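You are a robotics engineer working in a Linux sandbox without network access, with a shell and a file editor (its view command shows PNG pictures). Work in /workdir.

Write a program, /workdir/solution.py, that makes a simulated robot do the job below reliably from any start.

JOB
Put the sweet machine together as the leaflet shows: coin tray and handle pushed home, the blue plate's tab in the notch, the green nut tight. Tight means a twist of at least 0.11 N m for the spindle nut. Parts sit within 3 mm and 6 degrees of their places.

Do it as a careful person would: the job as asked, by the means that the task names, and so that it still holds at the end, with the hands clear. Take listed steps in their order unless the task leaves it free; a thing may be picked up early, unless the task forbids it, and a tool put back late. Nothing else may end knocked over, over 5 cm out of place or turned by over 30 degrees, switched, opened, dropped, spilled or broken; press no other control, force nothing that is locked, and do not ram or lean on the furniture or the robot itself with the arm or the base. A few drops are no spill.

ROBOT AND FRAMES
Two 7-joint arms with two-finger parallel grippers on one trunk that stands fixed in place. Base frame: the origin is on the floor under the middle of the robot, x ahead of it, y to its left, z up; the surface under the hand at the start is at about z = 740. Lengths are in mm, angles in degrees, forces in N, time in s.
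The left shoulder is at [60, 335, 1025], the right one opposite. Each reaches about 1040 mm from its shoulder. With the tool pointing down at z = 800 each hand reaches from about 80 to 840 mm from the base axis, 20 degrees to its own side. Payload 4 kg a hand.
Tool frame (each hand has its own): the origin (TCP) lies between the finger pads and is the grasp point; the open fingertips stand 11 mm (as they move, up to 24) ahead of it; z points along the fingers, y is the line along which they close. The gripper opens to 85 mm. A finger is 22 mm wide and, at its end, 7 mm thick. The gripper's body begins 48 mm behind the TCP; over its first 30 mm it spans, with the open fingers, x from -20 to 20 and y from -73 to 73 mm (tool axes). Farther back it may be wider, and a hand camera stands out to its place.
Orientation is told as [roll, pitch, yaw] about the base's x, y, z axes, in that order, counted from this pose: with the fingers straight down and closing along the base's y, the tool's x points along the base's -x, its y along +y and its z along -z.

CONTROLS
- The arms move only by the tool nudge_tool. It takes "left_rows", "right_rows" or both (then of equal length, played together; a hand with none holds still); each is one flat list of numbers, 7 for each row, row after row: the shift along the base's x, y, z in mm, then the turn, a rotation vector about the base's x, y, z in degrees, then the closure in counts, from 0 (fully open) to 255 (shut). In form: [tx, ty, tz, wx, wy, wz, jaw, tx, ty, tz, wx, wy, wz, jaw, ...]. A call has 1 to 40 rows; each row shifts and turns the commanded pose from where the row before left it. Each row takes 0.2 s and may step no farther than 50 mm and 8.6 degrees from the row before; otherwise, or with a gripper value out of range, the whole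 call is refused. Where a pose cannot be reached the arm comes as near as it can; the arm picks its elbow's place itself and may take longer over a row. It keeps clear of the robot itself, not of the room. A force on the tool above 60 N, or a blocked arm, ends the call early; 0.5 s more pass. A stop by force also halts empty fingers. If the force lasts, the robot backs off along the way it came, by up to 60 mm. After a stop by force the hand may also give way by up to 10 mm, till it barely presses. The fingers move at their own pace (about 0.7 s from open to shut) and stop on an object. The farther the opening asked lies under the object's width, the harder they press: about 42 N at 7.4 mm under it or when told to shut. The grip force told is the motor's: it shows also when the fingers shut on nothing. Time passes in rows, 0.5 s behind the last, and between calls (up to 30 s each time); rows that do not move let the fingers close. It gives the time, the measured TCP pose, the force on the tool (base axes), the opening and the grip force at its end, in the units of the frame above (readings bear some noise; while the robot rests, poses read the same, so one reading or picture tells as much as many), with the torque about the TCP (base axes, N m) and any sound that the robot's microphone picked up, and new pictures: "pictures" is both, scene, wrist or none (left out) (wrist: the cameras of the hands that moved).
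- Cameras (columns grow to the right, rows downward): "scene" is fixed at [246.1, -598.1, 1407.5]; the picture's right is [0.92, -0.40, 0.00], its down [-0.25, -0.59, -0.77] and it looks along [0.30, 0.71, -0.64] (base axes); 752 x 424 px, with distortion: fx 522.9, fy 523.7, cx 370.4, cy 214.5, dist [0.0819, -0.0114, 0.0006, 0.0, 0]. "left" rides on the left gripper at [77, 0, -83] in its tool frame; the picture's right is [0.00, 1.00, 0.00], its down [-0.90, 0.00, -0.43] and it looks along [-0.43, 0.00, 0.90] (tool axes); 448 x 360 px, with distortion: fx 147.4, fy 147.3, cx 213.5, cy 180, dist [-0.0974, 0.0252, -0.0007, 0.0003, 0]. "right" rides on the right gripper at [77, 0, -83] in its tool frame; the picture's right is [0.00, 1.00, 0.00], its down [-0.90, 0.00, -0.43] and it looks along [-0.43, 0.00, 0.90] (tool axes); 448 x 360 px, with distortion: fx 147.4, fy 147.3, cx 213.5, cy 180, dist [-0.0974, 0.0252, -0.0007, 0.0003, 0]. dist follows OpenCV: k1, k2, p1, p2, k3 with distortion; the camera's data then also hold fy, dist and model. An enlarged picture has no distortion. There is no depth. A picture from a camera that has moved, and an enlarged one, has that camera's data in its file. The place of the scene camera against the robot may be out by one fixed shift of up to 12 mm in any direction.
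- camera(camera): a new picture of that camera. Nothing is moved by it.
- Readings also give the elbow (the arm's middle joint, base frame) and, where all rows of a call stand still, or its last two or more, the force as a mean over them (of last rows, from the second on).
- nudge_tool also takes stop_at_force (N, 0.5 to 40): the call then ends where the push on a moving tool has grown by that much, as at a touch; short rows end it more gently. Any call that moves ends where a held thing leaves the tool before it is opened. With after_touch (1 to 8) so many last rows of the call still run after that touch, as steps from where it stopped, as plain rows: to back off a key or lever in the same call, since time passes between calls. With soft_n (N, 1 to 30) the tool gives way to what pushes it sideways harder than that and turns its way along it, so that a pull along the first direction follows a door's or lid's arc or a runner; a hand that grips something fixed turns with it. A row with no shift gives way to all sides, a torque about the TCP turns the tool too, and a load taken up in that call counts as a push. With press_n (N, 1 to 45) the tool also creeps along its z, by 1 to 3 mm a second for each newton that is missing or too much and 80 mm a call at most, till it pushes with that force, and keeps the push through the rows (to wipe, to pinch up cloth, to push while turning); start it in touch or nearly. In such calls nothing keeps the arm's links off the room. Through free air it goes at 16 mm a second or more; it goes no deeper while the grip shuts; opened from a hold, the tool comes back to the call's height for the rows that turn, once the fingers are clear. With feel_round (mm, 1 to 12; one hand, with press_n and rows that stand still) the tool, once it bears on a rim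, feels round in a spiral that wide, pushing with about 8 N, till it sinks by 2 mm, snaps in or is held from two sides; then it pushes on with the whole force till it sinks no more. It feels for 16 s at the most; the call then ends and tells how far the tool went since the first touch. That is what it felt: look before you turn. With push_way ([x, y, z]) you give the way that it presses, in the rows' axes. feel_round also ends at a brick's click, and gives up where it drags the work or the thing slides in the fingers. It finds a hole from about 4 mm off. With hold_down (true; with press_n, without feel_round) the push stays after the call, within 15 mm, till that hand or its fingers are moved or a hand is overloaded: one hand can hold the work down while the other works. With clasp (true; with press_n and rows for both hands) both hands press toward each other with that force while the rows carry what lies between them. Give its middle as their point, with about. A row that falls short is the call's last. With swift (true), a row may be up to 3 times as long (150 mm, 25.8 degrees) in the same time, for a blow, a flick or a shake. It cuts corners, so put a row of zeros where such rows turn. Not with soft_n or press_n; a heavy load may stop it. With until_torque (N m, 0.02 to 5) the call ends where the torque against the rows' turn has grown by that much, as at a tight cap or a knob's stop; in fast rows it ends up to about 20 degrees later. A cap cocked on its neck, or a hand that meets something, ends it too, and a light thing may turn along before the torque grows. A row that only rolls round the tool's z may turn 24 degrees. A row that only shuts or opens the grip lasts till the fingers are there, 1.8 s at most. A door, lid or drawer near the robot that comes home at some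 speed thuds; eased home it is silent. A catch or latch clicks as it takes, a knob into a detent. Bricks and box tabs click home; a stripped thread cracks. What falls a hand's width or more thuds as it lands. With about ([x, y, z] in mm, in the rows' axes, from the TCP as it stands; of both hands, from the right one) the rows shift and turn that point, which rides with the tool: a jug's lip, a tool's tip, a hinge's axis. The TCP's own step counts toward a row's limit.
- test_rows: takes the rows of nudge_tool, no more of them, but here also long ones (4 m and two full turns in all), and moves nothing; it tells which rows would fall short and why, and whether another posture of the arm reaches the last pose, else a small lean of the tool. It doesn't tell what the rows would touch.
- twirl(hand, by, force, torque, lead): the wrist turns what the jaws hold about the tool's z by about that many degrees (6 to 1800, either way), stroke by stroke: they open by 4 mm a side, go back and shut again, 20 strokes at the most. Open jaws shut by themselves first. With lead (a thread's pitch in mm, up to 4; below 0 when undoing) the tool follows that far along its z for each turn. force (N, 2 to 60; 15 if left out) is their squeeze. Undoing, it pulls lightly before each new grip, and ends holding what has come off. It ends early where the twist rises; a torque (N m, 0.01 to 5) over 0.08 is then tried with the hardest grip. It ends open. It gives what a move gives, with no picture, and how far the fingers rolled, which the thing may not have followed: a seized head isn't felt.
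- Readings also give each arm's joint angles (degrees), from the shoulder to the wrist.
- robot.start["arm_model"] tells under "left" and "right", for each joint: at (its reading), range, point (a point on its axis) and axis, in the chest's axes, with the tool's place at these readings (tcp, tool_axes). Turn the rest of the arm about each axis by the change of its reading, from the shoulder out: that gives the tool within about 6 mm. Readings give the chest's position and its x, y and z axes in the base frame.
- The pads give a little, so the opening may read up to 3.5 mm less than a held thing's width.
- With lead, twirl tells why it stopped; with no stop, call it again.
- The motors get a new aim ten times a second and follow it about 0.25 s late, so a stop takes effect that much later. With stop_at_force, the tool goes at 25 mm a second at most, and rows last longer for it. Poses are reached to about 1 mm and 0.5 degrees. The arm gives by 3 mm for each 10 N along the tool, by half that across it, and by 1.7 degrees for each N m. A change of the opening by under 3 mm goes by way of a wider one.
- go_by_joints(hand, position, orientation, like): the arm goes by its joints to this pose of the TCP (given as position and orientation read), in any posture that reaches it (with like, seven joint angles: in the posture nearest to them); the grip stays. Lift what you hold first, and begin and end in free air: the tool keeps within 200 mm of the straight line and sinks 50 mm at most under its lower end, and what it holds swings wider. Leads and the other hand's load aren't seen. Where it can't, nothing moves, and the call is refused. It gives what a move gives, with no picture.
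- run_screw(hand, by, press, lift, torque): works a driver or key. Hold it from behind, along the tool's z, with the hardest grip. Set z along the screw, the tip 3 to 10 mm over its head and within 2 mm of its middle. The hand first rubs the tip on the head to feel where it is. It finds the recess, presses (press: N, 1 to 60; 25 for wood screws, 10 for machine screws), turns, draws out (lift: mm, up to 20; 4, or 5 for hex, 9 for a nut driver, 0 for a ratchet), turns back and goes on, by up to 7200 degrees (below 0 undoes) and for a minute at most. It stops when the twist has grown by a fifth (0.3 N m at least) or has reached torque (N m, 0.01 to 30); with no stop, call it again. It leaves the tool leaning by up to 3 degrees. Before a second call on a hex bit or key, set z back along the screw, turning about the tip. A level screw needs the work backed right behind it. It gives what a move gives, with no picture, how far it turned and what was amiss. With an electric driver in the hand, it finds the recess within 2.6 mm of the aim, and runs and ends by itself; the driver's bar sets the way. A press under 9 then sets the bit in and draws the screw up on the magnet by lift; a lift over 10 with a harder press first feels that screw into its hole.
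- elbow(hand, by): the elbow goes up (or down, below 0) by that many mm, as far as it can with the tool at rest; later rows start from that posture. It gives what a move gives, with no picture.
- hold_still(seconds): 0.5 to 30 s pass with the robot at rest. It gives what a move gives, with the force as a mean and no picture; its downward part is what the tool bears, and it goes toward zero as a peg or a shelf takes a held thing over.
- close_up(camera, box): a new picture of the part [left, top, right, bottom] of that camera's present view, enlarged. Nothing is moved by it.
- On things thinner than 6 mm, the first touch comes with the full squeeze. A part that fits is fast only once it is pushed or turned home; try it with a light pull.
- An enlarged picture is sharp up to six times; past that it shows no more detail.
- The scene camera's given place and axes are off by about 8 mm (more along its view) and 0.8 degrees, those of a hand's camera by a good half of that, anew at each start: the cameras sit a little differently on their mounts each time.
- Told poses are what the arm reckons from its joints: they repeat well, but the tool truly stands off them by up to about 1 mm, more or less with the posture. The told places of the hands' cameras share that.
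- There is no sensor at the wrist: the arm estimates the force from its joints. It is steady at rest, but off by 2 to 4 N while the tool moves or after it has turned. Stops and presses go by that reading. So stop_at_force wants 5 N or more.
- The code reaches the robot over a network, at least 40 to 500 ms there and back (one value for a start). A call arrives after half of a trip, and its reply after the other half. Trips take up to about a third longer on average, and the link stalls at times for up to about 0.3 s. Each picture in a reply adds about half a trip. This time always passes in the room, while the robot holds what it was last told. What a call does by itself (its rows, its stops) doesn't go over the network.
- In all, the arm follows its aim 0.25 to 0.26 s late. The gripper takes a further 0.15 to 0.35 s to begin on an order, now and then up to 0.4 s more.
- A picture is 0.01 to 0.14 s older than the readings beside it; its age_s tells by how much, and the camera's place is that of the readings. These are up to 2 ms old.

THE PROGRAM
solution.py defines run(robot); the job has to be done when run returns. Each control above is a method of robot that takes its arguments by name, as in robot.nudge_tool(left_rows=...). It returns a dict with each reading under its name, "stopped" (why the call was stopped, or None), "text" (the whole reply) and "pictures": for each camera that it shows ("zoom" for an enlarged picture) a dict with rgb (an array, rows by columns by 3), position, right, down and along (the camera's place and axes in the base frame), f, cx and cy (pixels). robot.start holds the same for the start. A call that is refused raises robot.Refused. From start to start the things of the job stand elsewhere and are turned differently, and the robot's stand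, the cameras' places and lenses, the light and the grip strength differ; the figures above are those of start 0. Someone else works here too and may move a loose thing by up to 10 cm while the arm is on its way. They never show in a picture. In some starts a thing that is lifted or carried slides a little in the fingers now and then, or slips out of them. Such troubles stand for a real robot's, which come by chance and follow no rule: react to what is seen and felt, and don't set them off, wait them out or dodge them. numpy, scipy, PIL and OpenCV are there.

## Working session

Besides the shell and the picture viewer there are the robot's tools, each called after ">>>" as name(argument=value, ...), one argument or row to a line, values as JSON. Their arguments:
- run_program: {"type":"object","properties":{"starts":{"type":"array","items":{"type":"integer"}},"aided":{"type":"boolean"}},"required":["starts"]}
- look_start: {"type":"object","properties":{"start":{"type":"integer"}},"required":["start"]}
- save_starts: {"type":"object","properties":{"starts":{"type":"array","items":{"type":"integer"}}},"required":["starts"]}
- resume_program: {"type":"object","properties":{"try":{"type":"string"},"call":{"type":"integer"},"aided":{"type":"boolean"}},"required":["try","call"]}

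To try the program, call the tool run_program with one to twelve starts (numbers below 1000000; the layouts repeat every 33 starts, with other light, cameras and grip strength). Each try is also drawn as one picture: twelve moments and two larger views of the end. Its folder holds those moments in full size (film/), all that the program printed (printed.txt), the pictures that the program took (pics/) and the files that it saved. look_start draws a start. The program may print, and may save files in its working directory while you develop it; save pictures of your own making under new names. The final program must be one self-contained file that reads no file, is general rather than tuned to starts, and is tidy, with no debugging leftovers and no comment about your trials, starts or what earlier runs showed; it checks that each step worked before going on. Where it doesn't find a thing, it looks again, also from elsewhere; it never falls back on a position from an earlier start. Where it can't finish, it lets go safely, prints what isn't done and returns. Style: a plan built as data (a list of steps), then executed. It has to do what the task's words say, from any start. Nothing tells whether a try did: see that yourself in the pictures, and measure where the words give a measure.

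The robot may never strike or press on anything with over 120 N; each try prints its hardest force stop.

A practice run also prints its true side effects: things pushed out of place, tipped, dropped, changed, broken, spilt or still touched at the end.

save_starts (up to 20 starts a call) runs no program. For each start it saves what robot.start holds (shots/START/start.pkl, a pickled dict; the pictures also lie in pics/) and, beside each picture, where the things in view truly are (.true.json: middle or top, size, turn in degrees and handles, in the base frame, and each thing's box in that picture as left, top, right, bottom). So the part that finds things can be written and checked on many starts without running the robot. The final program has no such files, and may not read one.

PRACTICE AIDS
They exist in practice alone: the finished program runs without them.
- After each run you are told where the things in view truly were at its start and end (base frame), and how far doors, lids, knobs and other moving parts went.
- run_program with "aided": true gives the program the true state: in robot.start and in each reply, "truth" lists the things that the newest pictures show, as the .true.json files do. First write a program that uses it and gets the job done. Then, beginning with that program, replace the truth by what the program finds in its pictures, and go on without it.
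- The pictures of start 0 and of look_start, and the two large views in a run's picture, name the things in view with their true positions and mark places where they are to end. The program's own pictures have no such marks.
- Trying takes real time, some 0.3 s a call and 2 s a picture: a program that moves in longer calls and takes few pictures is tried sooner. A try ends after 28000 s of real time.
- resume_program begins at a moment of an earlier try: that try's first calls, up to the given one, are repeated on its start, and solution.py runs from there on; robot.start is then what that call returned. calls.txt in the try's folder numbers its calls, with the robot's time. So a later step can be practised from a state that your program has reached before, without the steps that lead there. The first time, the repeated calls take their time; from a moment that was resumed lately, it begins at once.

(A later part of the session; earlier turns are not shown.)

```bash
cd /workdir && cat src/f_task.py
```

```text
# ---------------------------------------------------------------- the work

Load = namedtuple("Load", "part grasp held")
Gate = namedtuple("Gate", "before after")

# Where each part is lined up and where it is then brought, as shifts from its seat.
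GATES = {
    TRAY: [Gate((0, -83.5, 1.2), (0, 0, 0.1))],
    HANDLE: [Gate((0, -18, 0), (0, 0, 0))],
    GEAR: [Gate((0, 0, 73), (0, 0, 0))],
    WHEEL: [Gate((0, 0, 55), (0, 0, 0))],
    PLATE: [Gate((0, 0, 33), (0, 0, 20)), Gate((0, 0, 8), (0, 0, 0))],
    NUT: [Gate((0, 0, 18), (0, 0, 7.5))],
    GLOBE: [Gate((0, 0, 15.5), (0, 0, 0))],
    LID: [Gate((0, 0, 11), (0, 0, 0))],
}
ENTRIES = {TRAY: (0, -RUNS[TRAY], 1.2), HANDLE: (0, -RUNS[HANDLE], 0), GLOBE: (0, 0, 58)}

# Sideways shifts at which a part is tried at a gate, in turn.
TRIES = [(0, 0), (0, 0.9), (0, -0.9), (0.8, 0), (-0.8, 0), (0, 1.8), (0, -1.8), (0.8, 1), (-0.8, -1), (-0.8, 1),
         (0.8, -1), (0, 2.7), (0, -2.7), (1.6, 0), (-1.6, 0)]

# How a part may have slid between the fingers: across them, along them, and tipped.
SLIDES = np.arange(-10.5, 11, 1.5), np.arange(-7.5, 8, 2.5), (-15, -10, -6, -3, 0, 3, 6, 10, 15)

STATIONS = [("right", pointing((490, -120, 1070), 0, 11)), ("left", pointing((490, 180, 1070), 0, 11)),
            ("left", pointing((600, 150, 1050), 0, 20)), ("left", pointing((400, 330, 1050), 0, 15)),
            ("right", pointing((600, -130, 1050), 0, 20)), ("right", pointing((400, -290, 1050), 0, 15)),
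            ("right", pointing((370, 20, 1020), 0, 10))]
# Heading from the arm's own bearing, tilt and height of the views that measure a camera's mount.
MOUNT_VIEWS = ((0, 20, 280), (-85, 0, 200), (-85, 15, 80), (0, 0, 80), (85, 15, 80), (85, 0, 200))

PITCH, THREAD_TURNS, TIGHT = 1.25, 6, 0.11
ROLL_LIMIT = 155
EMPTY_GAP = 1.5


def entry_of(part):
    return ENTRIES.get(part, GATES[part][0].before)


def host_of(part):
    return GLOBE if part is LID else BASE


class Assembly:
    def __init__(self, robot):
        self.robot = robot
        self.arms = {side: Arm(robot, side) for side in ("right", "left")}
        self.layout = Layout(list(self.arms.values()))
        self.frames = self.layout.frames
        self.arm, self.load, self.doubtful, self.screwed = None, None, None, 0.0
        self.fitted, self.calibrated, self.kept_free = [], [], ~self.layout.strange

    def loose(self):
        return [part for part in PARTS if part is not BASE and part not in self.fitted]

    # ------------------------------------------------------------ moving

    def use(self, arm):
        """Makes an arm the working one; the other goes out of the way."""
        if arm is not self.arm:
            for self.arm in self.arms.values():
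                if self.arm is not arm:
                    self.travel(self.arm.rest)
            self.arm = arm

    def way_to(self, goal):
        """A path up, across and down to a tool pose that the arm can follow from its posture, if there is one."""
        arm, step = self.arm, 22 if self.load else 35
        goal, body = arm.within_reach(goal), hand_skin(round(max(arm.opening, arm.gap)))
        if self.load:
            body = np.vstack([body, carry(self.load.held, self.load.part.skin)])
        for winding in arm.windings(goal):
            across = self.layout.lifted_clear([arm.aim] + between(arm.aim, goal, step, winding), body, bool(self.load))
            path = [arm.within_reach(tool) for ends in pairwise([arm.aim, *across, goal, goal])
                    for tool in between(*ends, 1.3 * step)]
            if arm.can_follow(path):
                return path
        return None

    def travel(self, goal):
        """Goes through free air to a tool pose, unwinding the arm first where it needs that."""
        arm = self.arm
        if length(arm.aim[:3, 3] - arm.tool[:3, 3]) > 3:
            arm.aim = arm.tool
        path = self.way_to(goal) if self.load or not arm.is_wound() else None
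        if not path:
            arm.unwind()
            path = self.way_to(goal)
        self.checked(arm.follow(path) if path else "the arm finds no way to go")

    def checked(self, stopped):
        """Raises where a move was stopped or the fingers no longer hold their part as they should."""
        if self.load and abs(self.arm.gap - self.load.grasp.grip.width) > 3.5:
            raise Trouble(f"the {self.load.part.name} is not firm in the fingers")
        if stopped:
            raise Trouble(stopped)

    # ------------------------------------------------------------ looking

    def view_of(self, part, frame, margin=15):
        screens = self.layout.screens(part)
        if self.load and self.load.part is not part and self.load.part.opaque:
            screens.append((self.load.part.bulk, self.arm.tool @ self.load.held))
        return self.arm.look_at(carry(frame, part.middle), part.size + margin, screens)

    def place(self, part, frame):
        """Notes where a part is; what is fitted to the base moves with it."""
        if part is BASE:
            for rider in self.fitted:
                self.frames[rider] = frame @ inverse(self.frames[BASE]) @ self.frames[rider]
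        self.frames[part] = frame

    def search(self, part, wide, to_beat=0.0):
        """Looks closely at the likeliest places in a wide view; gives the merit of the best find so far."""
        options = candidates(wide, part)
        for option in options[:3]:
            middle = carry(option.frame, part.middle)
            if (option.score > max(0.15, 0.7 * options[0].score, to_beat) and abs(middle[1] - wide.camera[1, 3]) < 200
                    and not any(length(middle[:2] - carry(frame, other.middle)[:2]) < 0.7 * other.radius
                                for other, frame in self.frames.items() if other.radius > part.radius)):
                view = self.view_of(part, option.frame)
                found = recognise(view, part, option.frame, 15, ON_TABLE if self.arm in self.calibrated else UPRIGHT)
                if (found.score > max(SURE, to_beat / option.score)
                        and (part is BASE or view.shows(carry(found.frame, part.skin)).mean() > 0.6)):
                    to_beat = option.score * found.score
                    self.place(part, at_height(found.frame, TABLE))
        return to_beat

    def survey(self):
        """Finds the base and every loose part, from as many places as that takes."""
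        merits, views = {part: 0.0 for part in [BASE] + self.loose()}, []
        for side, station in STATIONS:
            self.use(self.arms[side])
            self.arm.opening = 85
            self.travel(station)
            views.append(self.arm.look_wide())
            merits = {part: self.search(part, views[-1], merit) for part, merit in merits.items()}
            missing = [part.name for part in merits if not merits[part] and not (part is BASE and GEAR in self.fitted)]
            if len(views) > 1 and not missing:
                return self.layout.map_table(views)
        raise Trouble("found no " + ", no ".join(missing))

    def measure(self, part, swing=20):
        """Looks at a part where it should be, else round about; gives how far it was from there."""
        before = self.frames[part]
        found = recognise(self.view_of(part, before), part, before, 15, swing=swing)
        if found.score > SURE:
            self.place(part, found.frame)
        elif part in self.fitted or not self.search(part, self.arm.look_wide()):
            raise Trouble(f"the {part.name} is not where it was")
        return length(carry(self.frames[part], part.skin) - carry(before, part.skin)).max()

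    def measure_load(self):
        """Looks how the held part lies in the fingers."""
        part, tool = self.load.part, self.arm.tool
        before = tool @ self.load.held
        view, pivot = self.view_of(part, before, 8), before @ self.load.grasp.grip.pivot
        found = best_fit(view, part, [before], HELD_FLAT if part in RUNS else HELD_ROUND, pivot)
        if found.score < 0.9 and part not in RUNS:
            guesses = [shifted(pivot, (x, 0, z, 0, pitch, 0)) @ before for x, z, pitch in product(*SLIDES)]
            found = best_fit(view, part, [before] + likeliest(view, part, guesses), HELD_ROUND, pivot)
        if found.score < (0.65 if part in RUNS else 0.5):
            raise Trouble(f"the {part.name} does not lie in the fingers as it should")
        self.load = self.load._replace(held=inverse(tool) @ found.frame)

    def calibrate(self, side):
        """Finds how a hand's camera sits on its mount, from views all round one part."""
        arm = self.arms[side]
        self.use(arm)
        part = min((WHEEL, PLATE), key=lambda target: length(self.frames[target][:3, 3] - arm.shoulder))
        frame, views = self.frames[part], []
        middle = carry(frame, part.middle)
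        for heading, tilt, height in MOUNT_VIEWS:
            tool = pointing(middle, arm.bearing(pointing(middle)) + heading, tilt) @ flat(x=-height / 4, z=-height)
            while self.layout.crowding(arm.within_reach(tool), 85) > 0.3:
                tool = raised(tool, 15)
            self.travel(raised(tool, 10))
            views.append(self.view_of(part, frame, 20))
        frame, change = fit(views, part, frame, ON_TABLE + MOUNT_PLAY, (12, 10, 8, 6, 4, 3, 2, 1.3, 0.8, 0.5, 0.5))
        for view in views:
            view.camera = view.camera @ pose(change[6:9], change[9:])
        if min(agreement(view, part, frame) for view in views) < 0.5:
            raise Trouble(f"the {side} camera's views of the {part.name} disagree")
        arm.mount = arm.mount @ pose(change[6:9], change[9:])
        self.calibrated.append(arm)

    # ------------------------------------------------------------ taking and putting down

    def take(self, part, choose):
        """Grips a part by the grasp that choose gives for where it lies, after a close look."""
        for _ in range(4):
            grasp = choose()
            if np.isinf(grasp.cost):
                raise Trouble(f"cannot get at the {part.name}")
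            self.use(grasp.arm)
            self.arm.opening = grasp.grip.opening
            self.travel(raised(self.frames[part] @ grasp.grip.tool, HOVER))
            if self.measure(part) < 8:
                break
        else:
            raise Trouble(f"the {part.name} does not stay put")
        tool = self.frames[part] @ grasp.grip.tool
        self.arm.settle(self.arm.within_reach(tool @ flat(z=-32)), tool[:3, 2])
        self.checked(self.arm.move(tool, 5, stop_at_force=14))
        self.arm.open(0)
        x, _, z = carry(inverse(self.arm.tool), tool[:3, 3])
        self.load = Load(part, grasp, pose((x, 0, z)) @ inverse(grasp.grip.tool))
        self.checked(None)

    def lift(self):
        del self.frames[self.load.part]
        self.checked(self.arm.move(raised(self.arm.aim, 12), 4))

    def let_go(self):
        """Eases off, opens the fingers and draws them clear."""
        arm, load = self.arm, self.load
        self.place(load.part, arm.tool @ load.held)
        self.load = None
        if length(arm.aim[:3, 3] - arm.tool[:3, 3]) > 1:
            arm.move(pose(arm.tool[:3, 3] - arm.aim[:3, 3]) @ arm.aim)
        self.draw_back(load.grasp.grip.opening)

    def draw_back(self, opening):
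        arm = self.arm
        arm.open(opening)
        self.checked(arm.follow([arm.within_reach(arm.aim @ flat(z=-back)) for back in (3, 8, 16, 28, 42, HOVER, HOVER)]))

    def put_down(self, spot):
        self.travel(raised(spot, 40) @ inverse(self.load.held))
        self.arm.move(raised(spot, -1) @ inverse(self.load.held), 4, stop_at_force=12)
        self.checked(None)
        part = self.load.part
        self.let_go()
        self.frames[part] = spot
        self.measure(part)

    def seat(self, part):
        return flat(*self.frames[host_of(part)][:2, 3], TABLE, yaw_of(self.frames[BASE])) @ part.seat

    def fitting_grasp(self, part, frame):
        route = [self.seat(part) @ pose(shift) for shift in (entry_of(part), GATES[part][-1].after)]
        return self.layout.best_grasp(part, frame, route, self.arm)

    def shift_aside(self, part, suits=lambda spot: True):
        """Moves a part to the nearest free spot that suits, turned so that it is easy to take again."""
        for spot in self.layout.free_spots(part, self.frames[part], self.kept_free):
            def choose():
                return self.layout.best_grasp(part, self.frames[part], [spot], self.arm)

            if choose().cost < np.inf and suits(spot):
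                self.take(part, choose)
                self.lift()
                return self.put_down(spot @ self.load.grasp.spin)
        raise Trouble(f"no room to move the {part.name} to")

    # ------------------------------------------------------------ the base

    def make_room(self):
        """Brings the base within reach with its front to the robot, and clears the tray's way."""
        for _ in range(10):
            stand = self.layout.best_stand(self.loose())
            if stand.frame is None:
                raise Trouble("there is no place for the base")
            self.kept_free = stand.room
            stays = stand.frame is self.frames[BASE]
            for part in stand.blockers:
                self.shift_aside(part)
            self.kept_free = np.zeros_like(stand.room)
            if stays:
                return
            if not stand.blockers:
                self.drag(stand.frame)
        raise Trouble("the base does not go where it is needed")

    def drag(self, stand):
        """Slides the base by its rim toward a stand, first shifting and then turning it, as far as one grip allows."""
        def course():
            halfway = flat(*stand[:3, 3], yaw_of(self.frames[BASE]))
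            return (glide(self.frames[BASE], halfway, int(length(stand[:3, 3] - self.frames[BASE][:3, 3]) / 15) + 2)
                    + glide(halfway, stand, int(abs(wrap(yaw_of(stand) - yaw_of(halfway))) / 12) + 2)[1:])

        def costs(arm, grip):
            each = np.array([arm.strain(raised(frame @ grip.tool, 25))
                             + self.layout.crowding(frame @ grip.tool, grip.opening, BASE) for frame in course()])
            return each[np.isfinite(np.cumsum(each))]

        def choose():
            options = [(arm, grip, costs(arm, grip)) for arm, grip in product(self.arms.values(), BASE.grips)]
            return min((Grasp(grip.cost + each.max() - len(each) / 2 if len(each) > 1 else np.inf, arm, grip, None)
                        for arm, grip, each in options), key=lambda grasp: grasp.cost)

        self.take(BASE, choose)
        arm, grip = self.arm, self.load.grasp.grip
        path = [arm.aim]
        for frame in course()[:len(costs(arm, grip))]:
            path += between(path[-1], raised(frame @ grip.tool, 4), 5, turn_step=5)
        arm.follow(path + [raised(path[-1], -4)], stop_at_force=38)
        self.let_go()
        self.place(BASE, flat(*self.frames[BASE][:2, 3], TABLE, yaw_of(self.frames[BASE])))
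        self.measure(BASE, swing=40)

    # ------------------------------------------------------------ fitting

    def fit_part(self, part):
        """Takes a part, lines it up by eye and slides it onto its seat."""
        if part not in self.fitted and np.isinf(self.fitting_grasp(part, self.frames[part]).cost):
            self.shift_aside(part, lambda spot: self.fitting_grasp(part, spot).cost < np.inf)
        self.take(part, lambda: self.fitting_grasp(part, self.frames[part]))
        self.doubtful = part
        if part in self.fitted:
            self.fitted.remove(part)
            del self.frames[part]
        else:
            self.lift()
            self.bring()
        if not all(self.pass_gate(gate) for gate in GATES[part]):
            self.arm.move(self.tool_at(entry_of(part)), 5)
            raise Trouble(f"the {part.name} does not go in")
        self.fitted.append(part)
        self.let_go()
        self.verify(part, GATES[part][-1].after)
        self.doubtful = None

    def keep_home(self, part):
        """Looks at a part that was fitted earlier, and fits it again if it has come loose."""
        self.doubtful = part
        if part in self.fitted and self.is_home(part):
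            self.doubtful = None
        else:
            self.fit_part(part)

    def tool_at(self, shift):
        """The tool's pose that has the held part at a shift from its seat."""
        return self.seat(self.load.part) @ pose(shift) @ self.load.grasp.spin @ inverse(self.load.held)

    def bring(self):
        """Carries the held part to where its way in begins, with a look at it and at what it goes onto."""
        arm, part = self.arm, self.load.part
        up, back = {TRAY: (50, 15), HANDLE: (45, 15), GLOBE: (15, 0)}.get(part, (22, part.radius + 10))
        for _ in range(3):
            entry = self.tool_at(entry_of(part))
            self.travel(pose(up * UP - back * around(heading_of(entry))) @ entry)
            if self.measure(host_of(part)) < 10:
                break
        self.measure_load()
        entry = self.tool_at(entry_of(part))
        self.checked(arm.move(arm.within_reach(raised(entry, 12))) or arm.move(entry, 5))

    def pass_gate(self, gate):
        """Slides the held part through a gate, trying a little to the side where it catches; tells if it went."""
        arm = self.arm
        self.checked(arm.move(self.tool_at(gate.before), 5))
        for x, y in TRIES:
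            self.measure_load()
            start, goal = self.tool_at(gate.before), self.tool_at(gate.after)
            way = unit(goal[:3, 3] - start[:3, 3])
            aside = x * start[:3, 1] + y * np.cross(way, start[:3, 1])
            arm.settle(pose(aside) @ start, way)
            arm.move(pose(aside + 6.5 * way) @ start, 2)
            self.checked(None)
            if (arm.aim - arm.tool)[:3, 3] @ way < 1.6:
                arm.move(pose(aside + 1.5 * way) @ goal, 4, stop_at_force=12)
                self.checked(None)
                if (goal - arm.tool)[:3, 3] @ way < 2.2:
                    return True
            self.checked(arm.move(pose(aside) @ start, 4))
        return False

    def seating(self, part, expected=None):
        """Looks for a part on its way into the base, first in the pose expected; tells if it is there."""
        seat, way = self.seat(part), np.array(GATES[part][0].before, float)
        spread = IN_FRONT if part in RUNS else ON_RIM if part in (GLOBE, LID) else ON_SPINDLE
        found = NOTHING
        if expected is not None:
            found = best_fit(self.view_of(part, expected), part, [expected], spread, expected)
        if found.score < 0.85:
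            view = self.view_of(part, seat @ pose(way / 2), 10 + length(way) / 3)
            guesses = [guess for share in np.linspace(0, 1, int(length(way) / 3) + 2)
                       for guess in turned(part, seat @ pose(share * way), 0 if part in RUNS else 180, (0, 0, 0))]
            found = max([found] + [best_fit(view, part, [guess], spread, guess) for guess in likeliest(view, part, guesses)],
                        key=lambda sighting: sighting.score)
        if found.score < (SURE if expected is None else 0.6):
            return False
        self.place(part, found.frame)
        return True

    def face(self, part, anew=False):
        """Has a camera look at a part's seat, from a new place if need be, and measures the base from there."""
        def station(arm):
            if part in RUNS:
                return arm.within_reach(self.frames[BASE] @ pointing((0, -170, 105), 90, 30))
            over = self.seat(part)[:3, 3] + (part.skin[:, 2].max() + entry_of(part)[2] + 35) * UP
            return arm.within_reach(pointing(over, arm.bearing(pointing(over)), 10))

        if anew or part in RUNS:
            self.use(min(self.arms.values(), key=lambda arm: arm.strain(station(arm)) + 2 * (arm is not self.arm)))
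            if np.isinf(self.arm.strain(station(self.arm))):
                raise Trouble(f"cannot get a view of the {part.name}'s place")
            self.arm.opening = 85
            self.travel(station(self.arm))
        if part not in (GLOBE, LID):
            self.measure(BASE)

    def is_home(self, part, wanted=(0, 0, 0)):
        """Looks whether a part has come all the way to the shift wanted from its seat."""
        self.face(part)
        seat = self.seat(part) @ pose(wanted)
        expected = seat if part in RUNS else seat @ flat(yaw=yaw_of(inverse(seat) @ self.frames[part]))
        if not self.seating(part, expected):
            raise Trouble(f"the {part.name} is not to be seen in its place")
        relative = inverse(seat) @ self.frames[part]
        marks = part.skin[part.skin[:, 1] > 50] if part is PLATE else part.skin
        short = np.max((carry(relative, marks) - marks) @ unit(np.array(GATES[part][0].before)))
        angle = abs(yaw_of(relative)) if part is PLATE else lean_of(relative)
        _log('VERIFY', part.name, _f(relative[:3, 3]), _f(turn_of(relative)), '%.1f' % short)
        return short < 2.9 and angle < 5.5 and (part in RUNS or length(relative[:2, 3]) < 2.3)

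    def verify(self, part, wanted=(0, 0, 0)):
        if not self.is_home(part, wanted):
            raise Trouble(f"the {part.name} does not sit right")

    def over_nut(self, arm):
        """The tool's pose on the nut's flats that leaves the most room to screw it down."""
        nut = flat(*self.frames[BASE][:2, 3], self.frames[NUT][2, 3], yaw_of(self.frames[NUT]))
        return min((nut @ grip.tool for grip in NUT.grips if not grip.cost),
                   key=lambda tool: abs(wrap(heading_of(tool) - arm.bearing(tool) - 110)))

    def sunk(self, angle=0.0):
        """How far the nut has gone down its thread once it is turned on by an angle."""
        return PITCH * min((self.screwed + angle) / 360, THREAD_TURNS)

    def stroke(self, top):
        """Turns the nut on as far as the wrist or the nut goes; tells if it stopped and bore the twist.

        The twist is read from how much the torque drops as the fingers open, which is free of the reading's drift.
        """
        arm, grip = self.arm, NUT.grips[0]
        arm.settle(raised(top, -self.sunk()), -UP)
        arm.open(0)
        if abs(arm.gap - grip.width) > 3.5:
            raise Trouble("the nut is not between the fingers")
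        free, most, angles = 360 * THREAD_TURNS - 90 - self.screwed, ROLL_LIMIT - arm.roll, [0.0]
        while angles[-1] < most:
            angles.append(min(most, angles[-1] + (15 if angles[-1] < free else 2)))
        press = 0 if self.screwed else 1.5
        stopped = arm.follow([raised(top, -self.sunk(angle) - press) @ flat(yaw=angle) for angle in angles],
                             until_torque=0.7 if free > most else 0.35)
        if stopped:
            arm.follow([arm.aim @ flat(yaw=angle) for angle in (0.5, 1, 1.5, 2, 2, 2)])
        twist = arm.twist
        arm.open(grip.opening)
        self.screwed += wrap(heading_of(top) - heading_of(arm.aim) - most / 2) + most / 2
        _log('STROKE %.0f relief %.2f' % (self.screwed, twist - arm.twist), bool(stopped))
        if length((arm.tool - top)[:2, 3]) > 4:
            raise Trouble("the hand has strayed from the nut")
        return bool(stopped) and twist - arm.twist > 2.5 * TIGHT

    def tighten(self):
        """Screws the nut down, stroke by stroke, till it is tight."""
        self.use(min(self.arms.values(), key=lambda arm: length(arm.wrist(self.over_nut(arm))) - 10 * (arm is self.arm)))
        arm = self.arm
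        arm.opening = NUT.grips[0].opening
        self.travel(raised(self.over_nut(arm), 30))
        if self.measure(BASE) > 8 or not self.seating(NUT, self.frames[NUT]):
            raise Trouble("the nut is not where it was")
        self.checked(arm.move(self.over_nut(arm), 5, stop_at_force=14))
        top, before = raised(self.over_nut(arm), self.sunk()), self.screwed
        for number in count(1):
            if self.stroke(top @ flat(yaw=heading_of(top) - heading_of(arm.aim))):
                break
            if number == 25 or self.screwed - before > 360 * (THREAD_TURNS + 2):
                raise Trouble("the nut does not come tight")
            back = NUT.period * ((ROLL_LIMIT + arm.roll) // NUT.period)
            self.checked(arm.follow([arm.aim @ flat(yaw=-angle) for angle in np.linspace(0, back, 15)]))
        self.draw_back(arm.opening)
        self.verify(NUT)
        self.verify(PLATE)

    def stand_back(self):
        for self.arm in (self.arm, *self.arms.values()):
            self.travel(self.arm.rest)

    # ------------------------------------------------------------ mishaps

    def free_hand(self):
        """Puts down what the working hand holds, and draws the fingers clear."""
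        arm, load = self.arm, self.load
        if load and load.part not in self.frames and arm.gap > EMPTY_GAP:
            self.load = load._replace(grasp=load.grasp._replace(grip=load.grasp.grip._replace(width=arm.gap)))
            for spot in self.layout.free_spots(load.part, arm.tool @ load.held, self.kept_free):
                tool = spot @ inverse(load.held)
                if arm.strain(tool) + self.layout.crowding(tool, load.grasp.grip.opening) < 3:
                    return self.put_down(spot)
        self.load = None
        self.draw_back(load.grasp.grip.opening if load else arm.opening or NUT.grips[0].opening)

    def recover(self):
        """Frees the hand after a mishap and looks the machine and the table over afresh."""
        self.free_hand()
        part = self.doubtful
        if part:
            self.fitted = [other for other in self.fitted if other is not part]
            self.frames.pop(part, None)
            with suppress(Trouble):
                self.face(part, anew=True)
                if self.seating(part):
                    self.fitted.append(part)
        self.survey()
        if part not in self.fitted:
            self.doubtful = None
        if len(self.calibrated) == len(self.arms) and not self.fitted:
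            self.make_room()


Step = namedtuple("Step", "what action arguments")

PLAN = [
    Step("find the parts", Assembly.survey, ()),
    Step("measure the left camera's mount", Assembly.calibrate, ("left",)),
    Step("measure the right camera's mount", Assembly.calibrate, ("right",)),
    Step("measure where the parts lie", Assembly.survey, ()),
    Step("make room in front of the base", Assembly.make_room, ()),
    Step("push the coin tray home", Assembly.fit_part, (TRAY,)),
    Step("bring the spindle within reach", Assembly.make_room, ()),
    Step("see that the coin tray is still home", Assembly.keep_home, (TRAY,)),
    Step("push the wing handle home", Assembly.fit_part, (HANDLE,)),
    Step("put the drive gear on the spindle", Assembly.fit_part, (GEAR,)),
    Step("put the pocket wheel on the spindle", Assembly.fit_part, (WHEEL,)),
    Step("put the cover plate on, its tab in the notch", Assembly.fit_part, (PLATE,)),
    Step("put the nut on the spindle", Assembly.fit_part, (NUT,)),
    Step("tighten the nut", Assembly.tighten, ()),
    Step("put the globe on", Assembly.fit_part, (GLOBE,)),
    Step("put the lid on", Assembly.fit_part, (LID,)),
    Step("see that the wing handle is still home", Assembly.keep_home, (HANDLE,)),
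    Step("take the hands away", Assembly.stand_back, ()),
]
ATTEMPTS = 6


def run(robot):
    job = Assembly(robot)
    for number, step in enumerate(PLAN):
        for attempt in range(ATTEMPTS):
            try:
                if attempt:
                    job.recover()
                step.action(job, *step.arguments)
                break
            except (Trouble, robot.Refused) as trouble:
                print(f"{step.what}: {trouble}")
        else:
            with suppress(Trouble, robot.Refused):
                job.free_hand()
                job.stand_back()
            print("Not done: " + "; ".join(left.what for left in PLAN[number:]))
            return
    print("The sweet machine is put together.")
```

```bash
cd /workdir && cat src/c_vision.py src/d_arm.py
```

```text
# ---------------------------------------------------------------- seeing

Sighting = namedtuple("Sighting", "score frame")
NOTHING = Sighting(0.0, None)
SURE = 0.72

# How far a pose may be from its guess: along x, y, z and about x, y, z.
ON_TABLE = (20, 20, 0.3, 0.02, 0.02, 20)
UPRIGHT = (20, 20, 6, 0.02, 0.02, 20)
ON_SPINDLE = (0.15, 0.15, 5, 2, 2, 20)
ON_RIM = (1, 1, 5, 2, 2, 20)
IN_FRONT = (0.5, 5, 0.1, 1, 0.1, 0.5)
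HELD_FLAT = (3, 0.5, 0.02, 0.02, 0.02, 0.02)
HELD_ROUND = (3, 0.5, 3, 0.7, 5, 8)
MOUNT_PLAY = (5, 5, 8, 0.6, 0.6, 0.6)


class View:
    """An undistorted picture, its camera's pose, and the (shape, pose) pairs that hide things in it."""

    def __init__(self, picture, mount, screens=()):
        self.image = cv2.GaussianBlur(picture["rgb"].astype(np.float32), (0, 0), 0.8)
        self.focal, self.centre = picture["f"], np.array([picture["cx"], picture["cy"]]) - 0.5
        self.camera = camera_pose(picture) @ mount
        self.screens = list(screens)

    def pixels(self, points):
        local = carry(inverse(self.camera), points)
        return local[..., :2] / np.maximum(local[..., 2:], 1) * self.focal + self.centre

    def scale(self, points):
        """Pixels per mm near these points."""
        return self.focal / max(np.mean(carry(inverse(self.camera), points)[..., 2]), 1)

    def on_level(self, pixels, height):
        rays = (pixels - self.centre) / self.focal @ self.camera[:3, :2].T + self.camera[:3, 2]
        return self.camera[:3, 3] + rays * (height - self.camera[2, 3]) / rays[..., 2:]

    def within(self, pixels):
        return np.all((pixels > 3) & (pixels < np.array(self.image.shape[1::-1]) - 4), -1)

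    def shows(self, points):
        shown = self.within(self.pixels(points))
        for shape, frame in self.screens:
            back = inverse(frame)
            shown &= ~hidden_by(shape, carry(back, points), carry(back, self.camera[:3, 3]))
        return shown

    def edges(self, part, frame, pitch=1.3, coarse=False):
        """Points on a part's edges in sight, their pixels and the unit vectors across them."""
        eye = carry(inverse(frame), self.camera[:3, 3])
        points, along = visible_edges(part.bulk if coarse else part.shape, eye, pitch, part.opaque)
        points, ahead = carry(frame, points), carry(frame, points + 0.1 * along)
        shown = self.shows(points)
        pixels = self.pixels(points[shown])
        return points[shown], pixels, unit(self.pixels(ahead[shown]) - pixels)[:, ::-1] * (1, -1)

    def nearest_edges(self, pixels, across, reach):
        """How far across each pixel the likeliest edge lies, and how distinct it is (0 to 1)."""
        steps = np.arange(-int(reach) - 3, int(reach) + 4)
        lines = pixels[:, None] + steps[:, None] * across[:, None]
        along = across[:, None, ::-1] * (1, -1)
        profile = np.mean([sample(self.image, lines + side * along) for side in (-1.5, 0, 1.5)], 0)
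        slope = length(profile[:, 2:] - profile[:, :-2]) / 2
        before, here, after = slope[:, :-2], slope[:, 1:-1], slope[:, 2:]
        peaks = (here > before) & (here >= after) & (here > 2.5)
        peaks &= here > 0.3 * cv2.dilate(slope, np.ones((1, 9)))[:, 1:-1]
        offsets = np.where(peaks, steps[2:-2] + 0.5 * (before - after) / np.minimum(before - 2 * here + after, -1e-6), 0)
        best = np.arange(len(pixels)), np.argmax(peaks * here / (here + 10) * np.exp(-(offsets / reach) ** 2), 1)
        return offsets[best], (peaks * here / (here + 6))[best]

    def edge_field(self, shrink):
        """For each pixel of a shrunk copy, a complex number: an edge's distinctness and twice its angle."""
        image = np.sqrt(cv2.resize(self.image, None, fx=shrink, fy=shrink, interpolation=cv2.INTER_AREA))
        field = np.sum((cv2.Sobel(image, -1, 1, 0) + 1j * cv2.Sobel(image, -1, 0, 1)) ** 2, -1)
        return field / (np.abs(field) + 6)


def camera_pose(picture):
    axes = Rotation.from_matrix(np.transpose([picture["right"], picture["down"], picture["along"]]))
    return pose(picture["position"], axes.as_rotvec(degrees=True))


def sample(image, pixels):
    return cv2.remap(image, pixels.astype(np.float32), None, cv2.INTER_LINEAR, borderMode=cv2.BORDER_REPLICATE)


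def shifted(pivot, change):
    """The motion that shifts and turns a pivot frame by six numbers in its own axes."""
    return pivot @ pose(change[:3], change[3:6]) @ inverse(pivot)


def alignment(field, pixels, across):
    """For each pixel, from -1 to 1, how nearly an edge field runs as expected there."""
    found = sample(np.dstack([field.real, field.imag]), pixels[None])[0] @ (1, 1j)
    return (found * (across @ (1, -1j)) ** 2).real


def agreement(view, part, frame):
    """How well the picture bears out a part's edges, in place and in direction; about 1 where it is right."""
    points, pixels, across = view.edges(part, frame)
    if len(points) < 30:
        return 0.0
    tolerance, shrink = max(0.8, 0.5 * view.scale(points)), min(1.0, 1 / view.scale(points))
    offsets, weights = view.nearest_edges(pixels, across, tolerance)
    in_place = (weights > 0) & (np.abs(offsets) < tolerance)
    in_direction = alignment(view.edge_field(shrink), (pixels + 0.5) * shrink - 0.5, across)
    return float(np.mean(in_place + in_direction) / 2 / part.clarity)


def fit(views, part, guess, spread, reaches, pivot=None):
    """Moves a guessed pose onto the pictures' edges, searching ever less far (reaches, in mm).

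    With twelve numbers in spread, the last six let the camera move on its mount.
    Gives the pose and all the numbers' changes.
    """
    pivot = pose(guess[:3, 3]) if pivot is None else pivot
    stiffness = 1 / np.square(spread, dtype=float)
    change = np.zeros(len(spread))

    def placed(view, numbers):
        frame = shifted(pivot, numbers) @ guess
        return inverse(shifted(view.camera, numbers[6:])) @ frame if len(numbers) > 6 else frame

    for reach in reaches:
        equations = []
        for view in views:
            frame = placed(view, change)
            points, pixels, across = view.edges(part, frame, max(1.3, reach / 1.5))
            if len(points) < 10:
                return guess, 0 * change
            scale = view.scale(points)
            span = max(1.5, reach * scale)
            offsets, weights = view.nearest_edges(pixels, across, span)
            own = carry(inverse(frame), points)
            slopes = [np.sum((view.pixels(carry(placed(view, change + step), own)) - pixels) * across, 1) / 0.01
                      for step in 0.01 * np.eye(len(change))]
            equations.append((np.transpose(slopes) / span, offsets / span, weights * (span / scale / 0.5) ** 2))
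        slopes, offsets, weights = joined(equations)
        step = 0 * change
        for width in (0.6, 0.6, 0.6, 0.3, 0.3, 0.3, 0.3):
            weighted = slopes.T * weights / (1 + ((offsets - slopes @ step) / width) ** 2) ** 2
            step = np.linalg.solve(weighted @ slopes + np.diag(stiffness), weighted @ offsets - stiffness * change)
        change = change + step
    return shifted(pivot, change) @ guess, change


def best_fit(view, part, guesses, spread, pivot=None):
    frames = [fit([view], part, guess, spread, reaches, pivot)[0]
              for guess in guesses for reaches in ((3, 2, 1.3, 0.8, 0.5), (1, 0.7, 0.5))]
    return max((Sighting(agreement(view, part, frame), frame) for frame in frames),
               key=lambda sighting: sighting.score, default=NOTHING)


def slide(view, part, guesses, reach):
    """Slides each guessed pose level, up to reach, to where its edges match; the best come first."""
    middle = carry(guesses[0], part.middle)
    shrink = min(1.0, 0.8 / view.scale(middle))
    span = int(reach * view.scale(middle) * shrink) + 1
    windows = np.lib.stride_tricks.sliding_window_view(np.pad(view.edge_field(shrink), span), (2 * span + 1,) * 2)
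    found = []
    for guess in guesses:
        _, pixels, across = view.edges(part, guess, part.size / 12, coarse=shrink > 0.7)
        if len(pixels) >= 20:
            columns, rows = np.minimum((pixels * shrink).astype(int), np.array(windows.shape[1::-1]) - 1).T
            match = np.tensordot((across @ (1, -1j)) ** 2, windows[rows, columns], 1).real / len(pixels)
            shift = (np.array(cv2.minMaxLoc(np.ascontiguousarray(match))[3]) - span) / shrink
            middle = carry(guess, part.middle)
            found.append(Sighting(match.max(), pose(view.on_level(view.pixels(middle) + shift, middle[2]) - middle) @ guess))
    return sorted(found, key=lambda sighting: -sighting.score)


def likeliest(view, part, guesses):
    """The few guessed poses whose edges match best where they are."""
    shrink = min(1.0, 0.8 / view.scale(guesses[0][:3, 3]))
    field = view.edge_field(shrink)

    def match(guess):
        _, pixels, across = view.edges(part, guess, part.size / 15)
        return np.sum(alignment(field, (pixels + 0.5) * shrink - 0.5, across)) / (len(pixels) + 20) if len(pixels) else 0

    return sorted(guesses, key=match)[-4:]


def turned(part, frame, swing, about):
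    """A pose, turned in small steps up to swing either way about the upright through a point of the part."""
    pivot, swing = pose(carry(frame, about)), min(swing, part.period / 2)
    yaws = np.unique(np.linspace(-swing, swing, max(7, int(swing / 3.7) + 1)))
    return [shifted(pivot, (0, 0, 0, 0, 0, yaw)) @ frame for yaw in yaws]


def recognise(view, part, guess, reach, spread=ON_TABLE, swing=180):
    """Finds a part that is up to reach from a guessed pose and turned from it by up to swing."""
    rough = slide(view, part, turned(part, guess, swing, part.middle), reach)
    guesses = [again.frame for first in rough[:3] for again in slide(view, part, [first.frame], reach / 3)]
    found = best_fit(view, part, guesses, spread)
    if part is BASE and swing > 45 and found.score:
        quarters = facing_right(view, found.frame)
        return best_fit(view, part, quarters, spread) if len(quarters) == 1 else NOTHING
    return found


def facing_right(view, frame):
    """Of a base pose's four quarter turns, those that best have chrome on the front and none in the notch."""
    quarters = np.array([frame @ flat(yaw=yaw) for yaw in range(0, 360, 90)])
    marks = np.array([(-3, 51.4, RING_TOP + 0.1), (3, 51.4, RING_TOP + 0.1), (-20, -64.1, 55), (20, -64.1, 55)])
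    votes = []
    for quarter in quarters:
        points = carry(quarter, marks)
        red, green, _ = sample(view.image, view.pixels(points)[None])[0].T + 8
        facing = unit(carry(inverse(quarter), view.camera[:3, 3]) - marks[2])[1] < -0.2
        chrome = np.where((green > 0.68 * red) & (green < 1.17 * red), 1, -1)
        votes.append((view.shows(points) * chrome) @ (-1, -1, facing, facing))
    return quarters[np.equal(votes, max(votes))]


CELL = 4.0
GRID = np.stack(np.meshgrid(np.arange(220, 940, CELL), np.arange(-520, 520, CELL), [TABLE], indexing="ij"), -1)[:, :, 0]


def colour_map(view, colour, height=0.0):
    """For each cell of the table, how nearly the picture shows this colour at a height over it."""
    def tones(points):
        pixels = view.pixels(points)
        red, green, blue = np.moveaxis(np.log(sample(view.image, pixels) + 8), -1, 0)
        return np.stack([green, red - green, blue - green], -1), view.within(pixels)

    tone, inside = tones(GRID + height * UP)
    ahead = inside & (np.abs(GRID[..., 0] - 540) < 140) & (np.abs(GRID[..., 1] - 50) < 200)
    if not ahead.any():
        return np.zeros(inside.shape)
    tone = tone - np.median(tone[ahead], 0)
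    low, high = np.transpose(colour)
    return inside * np.prod(1 - ramp(np.maximum(low - tone, tone - high), 0, np.array([0.2, 0.07, 0.07])), -1)


def ring_mean(cells, inner, outer):
    """For each cell, the mean over those between two distances from it."""
    steps = CELL * np.arange(-int(outer / CELL), int(outer / CELL) + 1)
    distances = np.hypot(steps, steps[:, None])
    ring = (distances >= inner) & (distances <= outer)
    return cv2.filter2D(cells.astype(float), -1, ring / ring.sum(), borderType=cv2.BORDER_CONSTANT)


def candidates(view, part):
    """Upright poses at the patches that have the part's colour and about its outline, likeliest first."""
    likeness = colour_map(view, part.colour, part.middle[2])
    core = (0, 0.8 * part.radius) if part.opaque else (0.7 * part.radius, 1.1 * part.radius)
    ring = 1.1 * part.size, 1.3 * part.size + 10
    patches = ring_mean(likeness, *core) * (1 - ring_mean(likeness, *ring)) ** 2
    patches *= 0.3 + ring_mean(colour_map(view, BARE, part.middle[2]), *ring)
    peaks = (patches == cv2.dilate(patches, np.ones((int(1.5 * part.radius / CELL) | 1,) * 2))) & (patches > 0.03)
    found = []
    for cell in np.argwhere(peaks)[np.argsort(-patches[peaks])[:4 if part.period == 360 else 8]]:
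        guesses = turned(part, pose(GRID[tuple(cell)] - part.middle * (1, 1, 0)), 180, part.middle)
        found += [Sighting(best.score * patches[tuple(cell)] ** 0.3, best.frame)
                  for best in slide(view, part, guesses, 0.7 * part.size)[:1]]
    return sorted(found, key=lambda sighting: -sighting.score)


# ---------------------------------------------------------------- the arms

class Trouble(Exception):
    """Something that a step needs did not come about."""


UPPER_ARM, FOREARM, WRIST_TO_TCP = 420.8, 314.4, 309.5
NEAREST, FARTHEST = 265.0, 722.0


def raised(frame, height):
    return pose(height * UP) @ frame


def at_height(frame, height):
    return raised(frame, height - frame[2, 3])


def heading_of(tool):
    """How far a tool is turned about the upright, whatever its lean."""
    return np.degrees(np.arctan2(tool[1, 0] + tool[0, 1], tool[0, 0] - tool[1, 1]))


def between(start, goal, step, winding=None, turn_step=7.5):
    """Tool poses along a straight line; on the way the tool turns about the upright by winding."""
    winding = wrap(heading_of(goal) - heading_of(start)) if winding is None else winding
    shift, lean = goal[:3, 3] - start[:3, 3], turn_of(flat(yaw=-winding) @ goal @ inverse(start))
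    rows = int(max(length(shift) / step, np.hypot(winding, length(lean)) / turn_step)) + 1
    return [flat(*(start[:3, 3] + share * shift), share * winding) @ pose(turn=share * lean) @ pose(turn=turn_of(start))
            for share in np.arange(1, rows + 1) / rows]


class Arm:
    """One arm with its hand and camera: tool is the measured pose, aim the commanded one."""

    def __init__(self, robot, side):
        self.robot, self.side, self.outward = robot, side, 1 if side == "left" else -1
        self.shoulder = np.array([60.0, 335.0 * self.outward, 1025.0])
        self.rest = pointing((470, 490 * self.outward, 1010))
        self.note(robot.start)
        self.aim, self.opening = self.tool, self.gap
        self.lens = robot.start["pictures"][side]
        self.bracket, self.mount = inverse(self.tool) @ camera_pose(self.lens), np.eye(4)

    def note(self, reply):
        turn = Rotation.from_euler("xyz", reply[self.side + "_orientation"], degrees=True)
        self.tool = pose(reply[self.side + "_position"], turn.as_rotvec(degrees=True)) @ pose(turn=(0, 180, 0))
        self.gap, self.joints = reply[self.side + "_finger_gap"], reply[self.side + "_joint angles"]
        self.twist, self.roll = reply[self.side + "_ft_torque"][2], self.outward * self.joints[6]

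    def wrist(self, tool):
        """From the shoulder to the middle of the wrist."""
        return tool[:3, 3] - WRIST_TO_TCP * tool[:3, 2] - self.shoulder

    def bearing(self, tool):
        x, y, _ = self.wrist(tool)
        return np.degrees(np.arctan2(y, x))

    def strain(self, tool):
        """How awkward a pose is for the arm; infinite where it is out of reach."""
        wrist = self.wrist(tool)
        distance, bearing = length(wrist), self.bearing(tool)
        roll = abs(wrap(heading_of(tool) - bearing))
        if not NEAREST < distance < FARTHEST or roll > 145 or wrist[0] < 120:
            return np.inf
        slope = np.arcsin(wrist[2] / distance) - np.arccos(
            (FOREARM ** 2 + distance ** 2 - UPPER_ARM ** 2) / (2 * FOREARM * distance))
        bend = np.degrees(np.arccos(tool[:3, 2] @ (np.cos(slope) * around(bearing) + np.sin(slope) * UP)))
        if bend > 108:
            return np.inf
        return ramp(distance, 670, FARTHEST) + ramp(distance, 330, NEAREST) + ramp(roll, 60, 145) ** 2 + ramp(bend, 20, 0)

    def within_reach(self, tool):
        """The pose, shifted level as far as is needed to bring it within the arm's length."""
        x, y, z = self.wrist(tool)
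        limits = np.sqrt(np.maximum(np.array([NEAREST, FARTHEST]) ** 2 - z ** 2, 0))
        return pose((np.clip(np.hypot(x, y), *limits) - np.hypot(x, y)) * around(self.bearing(tool))) @ tool

    def windings(self, goal):
        """The two ways to turn to a goal's heading; first that which leaves the last joint nearer its middle."""
        roll = -self.outward * (self.joints[6] + 0.5 * self.joints[4]) + self.bearing(self.tool) - self.bearing(goal)
        short = wrap(heading_of(goal) - heading_of(self.aim))
        return sorted((short, short - np.copysign(360, short)), key=lambda winding: abs(roll + winding))

    def rows(self, start, path):
        jaw = int(np.clip(round(3 * (85 - self.opening)), 0, 255))
        return {self.side + "_rows": [
            float(number) for before, after in zip([start] + path, path)
            for number in (*(after[:3, 3] - before[:3, 3]), *turn_of(after @ inverse(before)), jaw)]}

    def can_follow(self, path):
        stride = len(path) // 40 + 1
        return "every row is in reach" in self.robot.test_rows(**self.rows(self.aim, path[::-stride][::-1]))

    def follow(self, path, **options):
        """Goes through tool poses, a row for each; gives why it stopped early, if it did."""
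        for first in range(0, len(path), 40):
            piece = path[first:first + 40]
            reply = self.robot.nudge_tool(**self.rows(self.aim, piece), **options)
            self.note(reply)
            left_over = inverse(self.tool) @ piece[-1]
            astray = "out of reach" in reply["text"] or length(left_over[:3, 3]) > 15 or length(turn_of(left_over)) > 6
            self.aim = self.tool if reply["stopped"] or astray else piece[-1]
            if reply["stopped"] or astray:
                return reply["stopped"] or "the arm fell short"
        return None

    def move(self, goal, step=20, **options):
        return self.follow(between(self.aim, goal, step) + [goal], **options)

    def is_wound(self):
        return max(abs(self.joints[2]), abs(self.joints[4])) > 75

    def unwind(self):
        """Goes up into free air and stretches the wrist there, so that all joints can come back to their middles."""
        high = at_height(self.aim, max(TABLE + 330, self.aim[2, 3]))
        self.follow([self.within_reach(tool) for tool in between(self.aim, high, 25)])
        self.note(self.robot.go_by_joints(hand=self.side, position=[650, 335 * self.outward, 1125],
                                          orientation=[0, 50, 180], like=[0, 10, 0, 105, 0, 20, 0]))
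        self.aim = self.tool

    def settle(self, goal, way):
        """Comes up to a pose in free air along a way, and again with less left over to the side."""
        for _ in range(3):
            self.follow(between(self.aim, pose(-4 * way) @ goal, 5) + [pose(-back * way) @ goal for back in (4, 2, 0, 0)])
            left_over = goal[:3, 3] - self.tool[:3, 3]
            self.aim = pose(-left_over) @ goal
            if length(np.cross(left_over, way)) < 0.5:
                break

    def open(self, opening):
        """Sets the fingers' opening; 0 shuts them with full force."""
        self.opening = opening
        self.follow([self.aim])

    def look(self, bounds, screens):
        picture = self.robot.close_up(camera=self.side, box=[float(edge) for edge in bounds])["pictures"]["zoom"]
        return View(picture, self.mount, [(finger_shape(self.gap, 1.5), self.tool), *screens])

    def look_wide(self):
        height, width = self.lens["rgb"].shape[:2]
        return self.look((self.lens["cx"] - 0.325 * width, 0, self.lens["cx"] + 0.325 * width, 0.65 * height), ())

    def look_at(self, point, radius, screens):
        """An enlarged view of a ball around a point."""
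        local = carry(inverse(self.tool @ self.bracket @ self.mount), point)
        ray, size = local[:2] / local[2], np.array(self.lens["rgb"].shape[1::-1])
        bent = ray * np.polyval([*self.lens["dist"][1::-1], 1], ray @ ray)
        half = size * np.clip(radius * self.lens["f"] / local[2] / size[1], 1 / 12, 0.4)
        middle = np.clip(bent * self.lens["f"] + (self.lens["cx"], self.lens["cy"]), half, size - half)
        return self.look((*(middle - half), *(middle + half)), screens)
```

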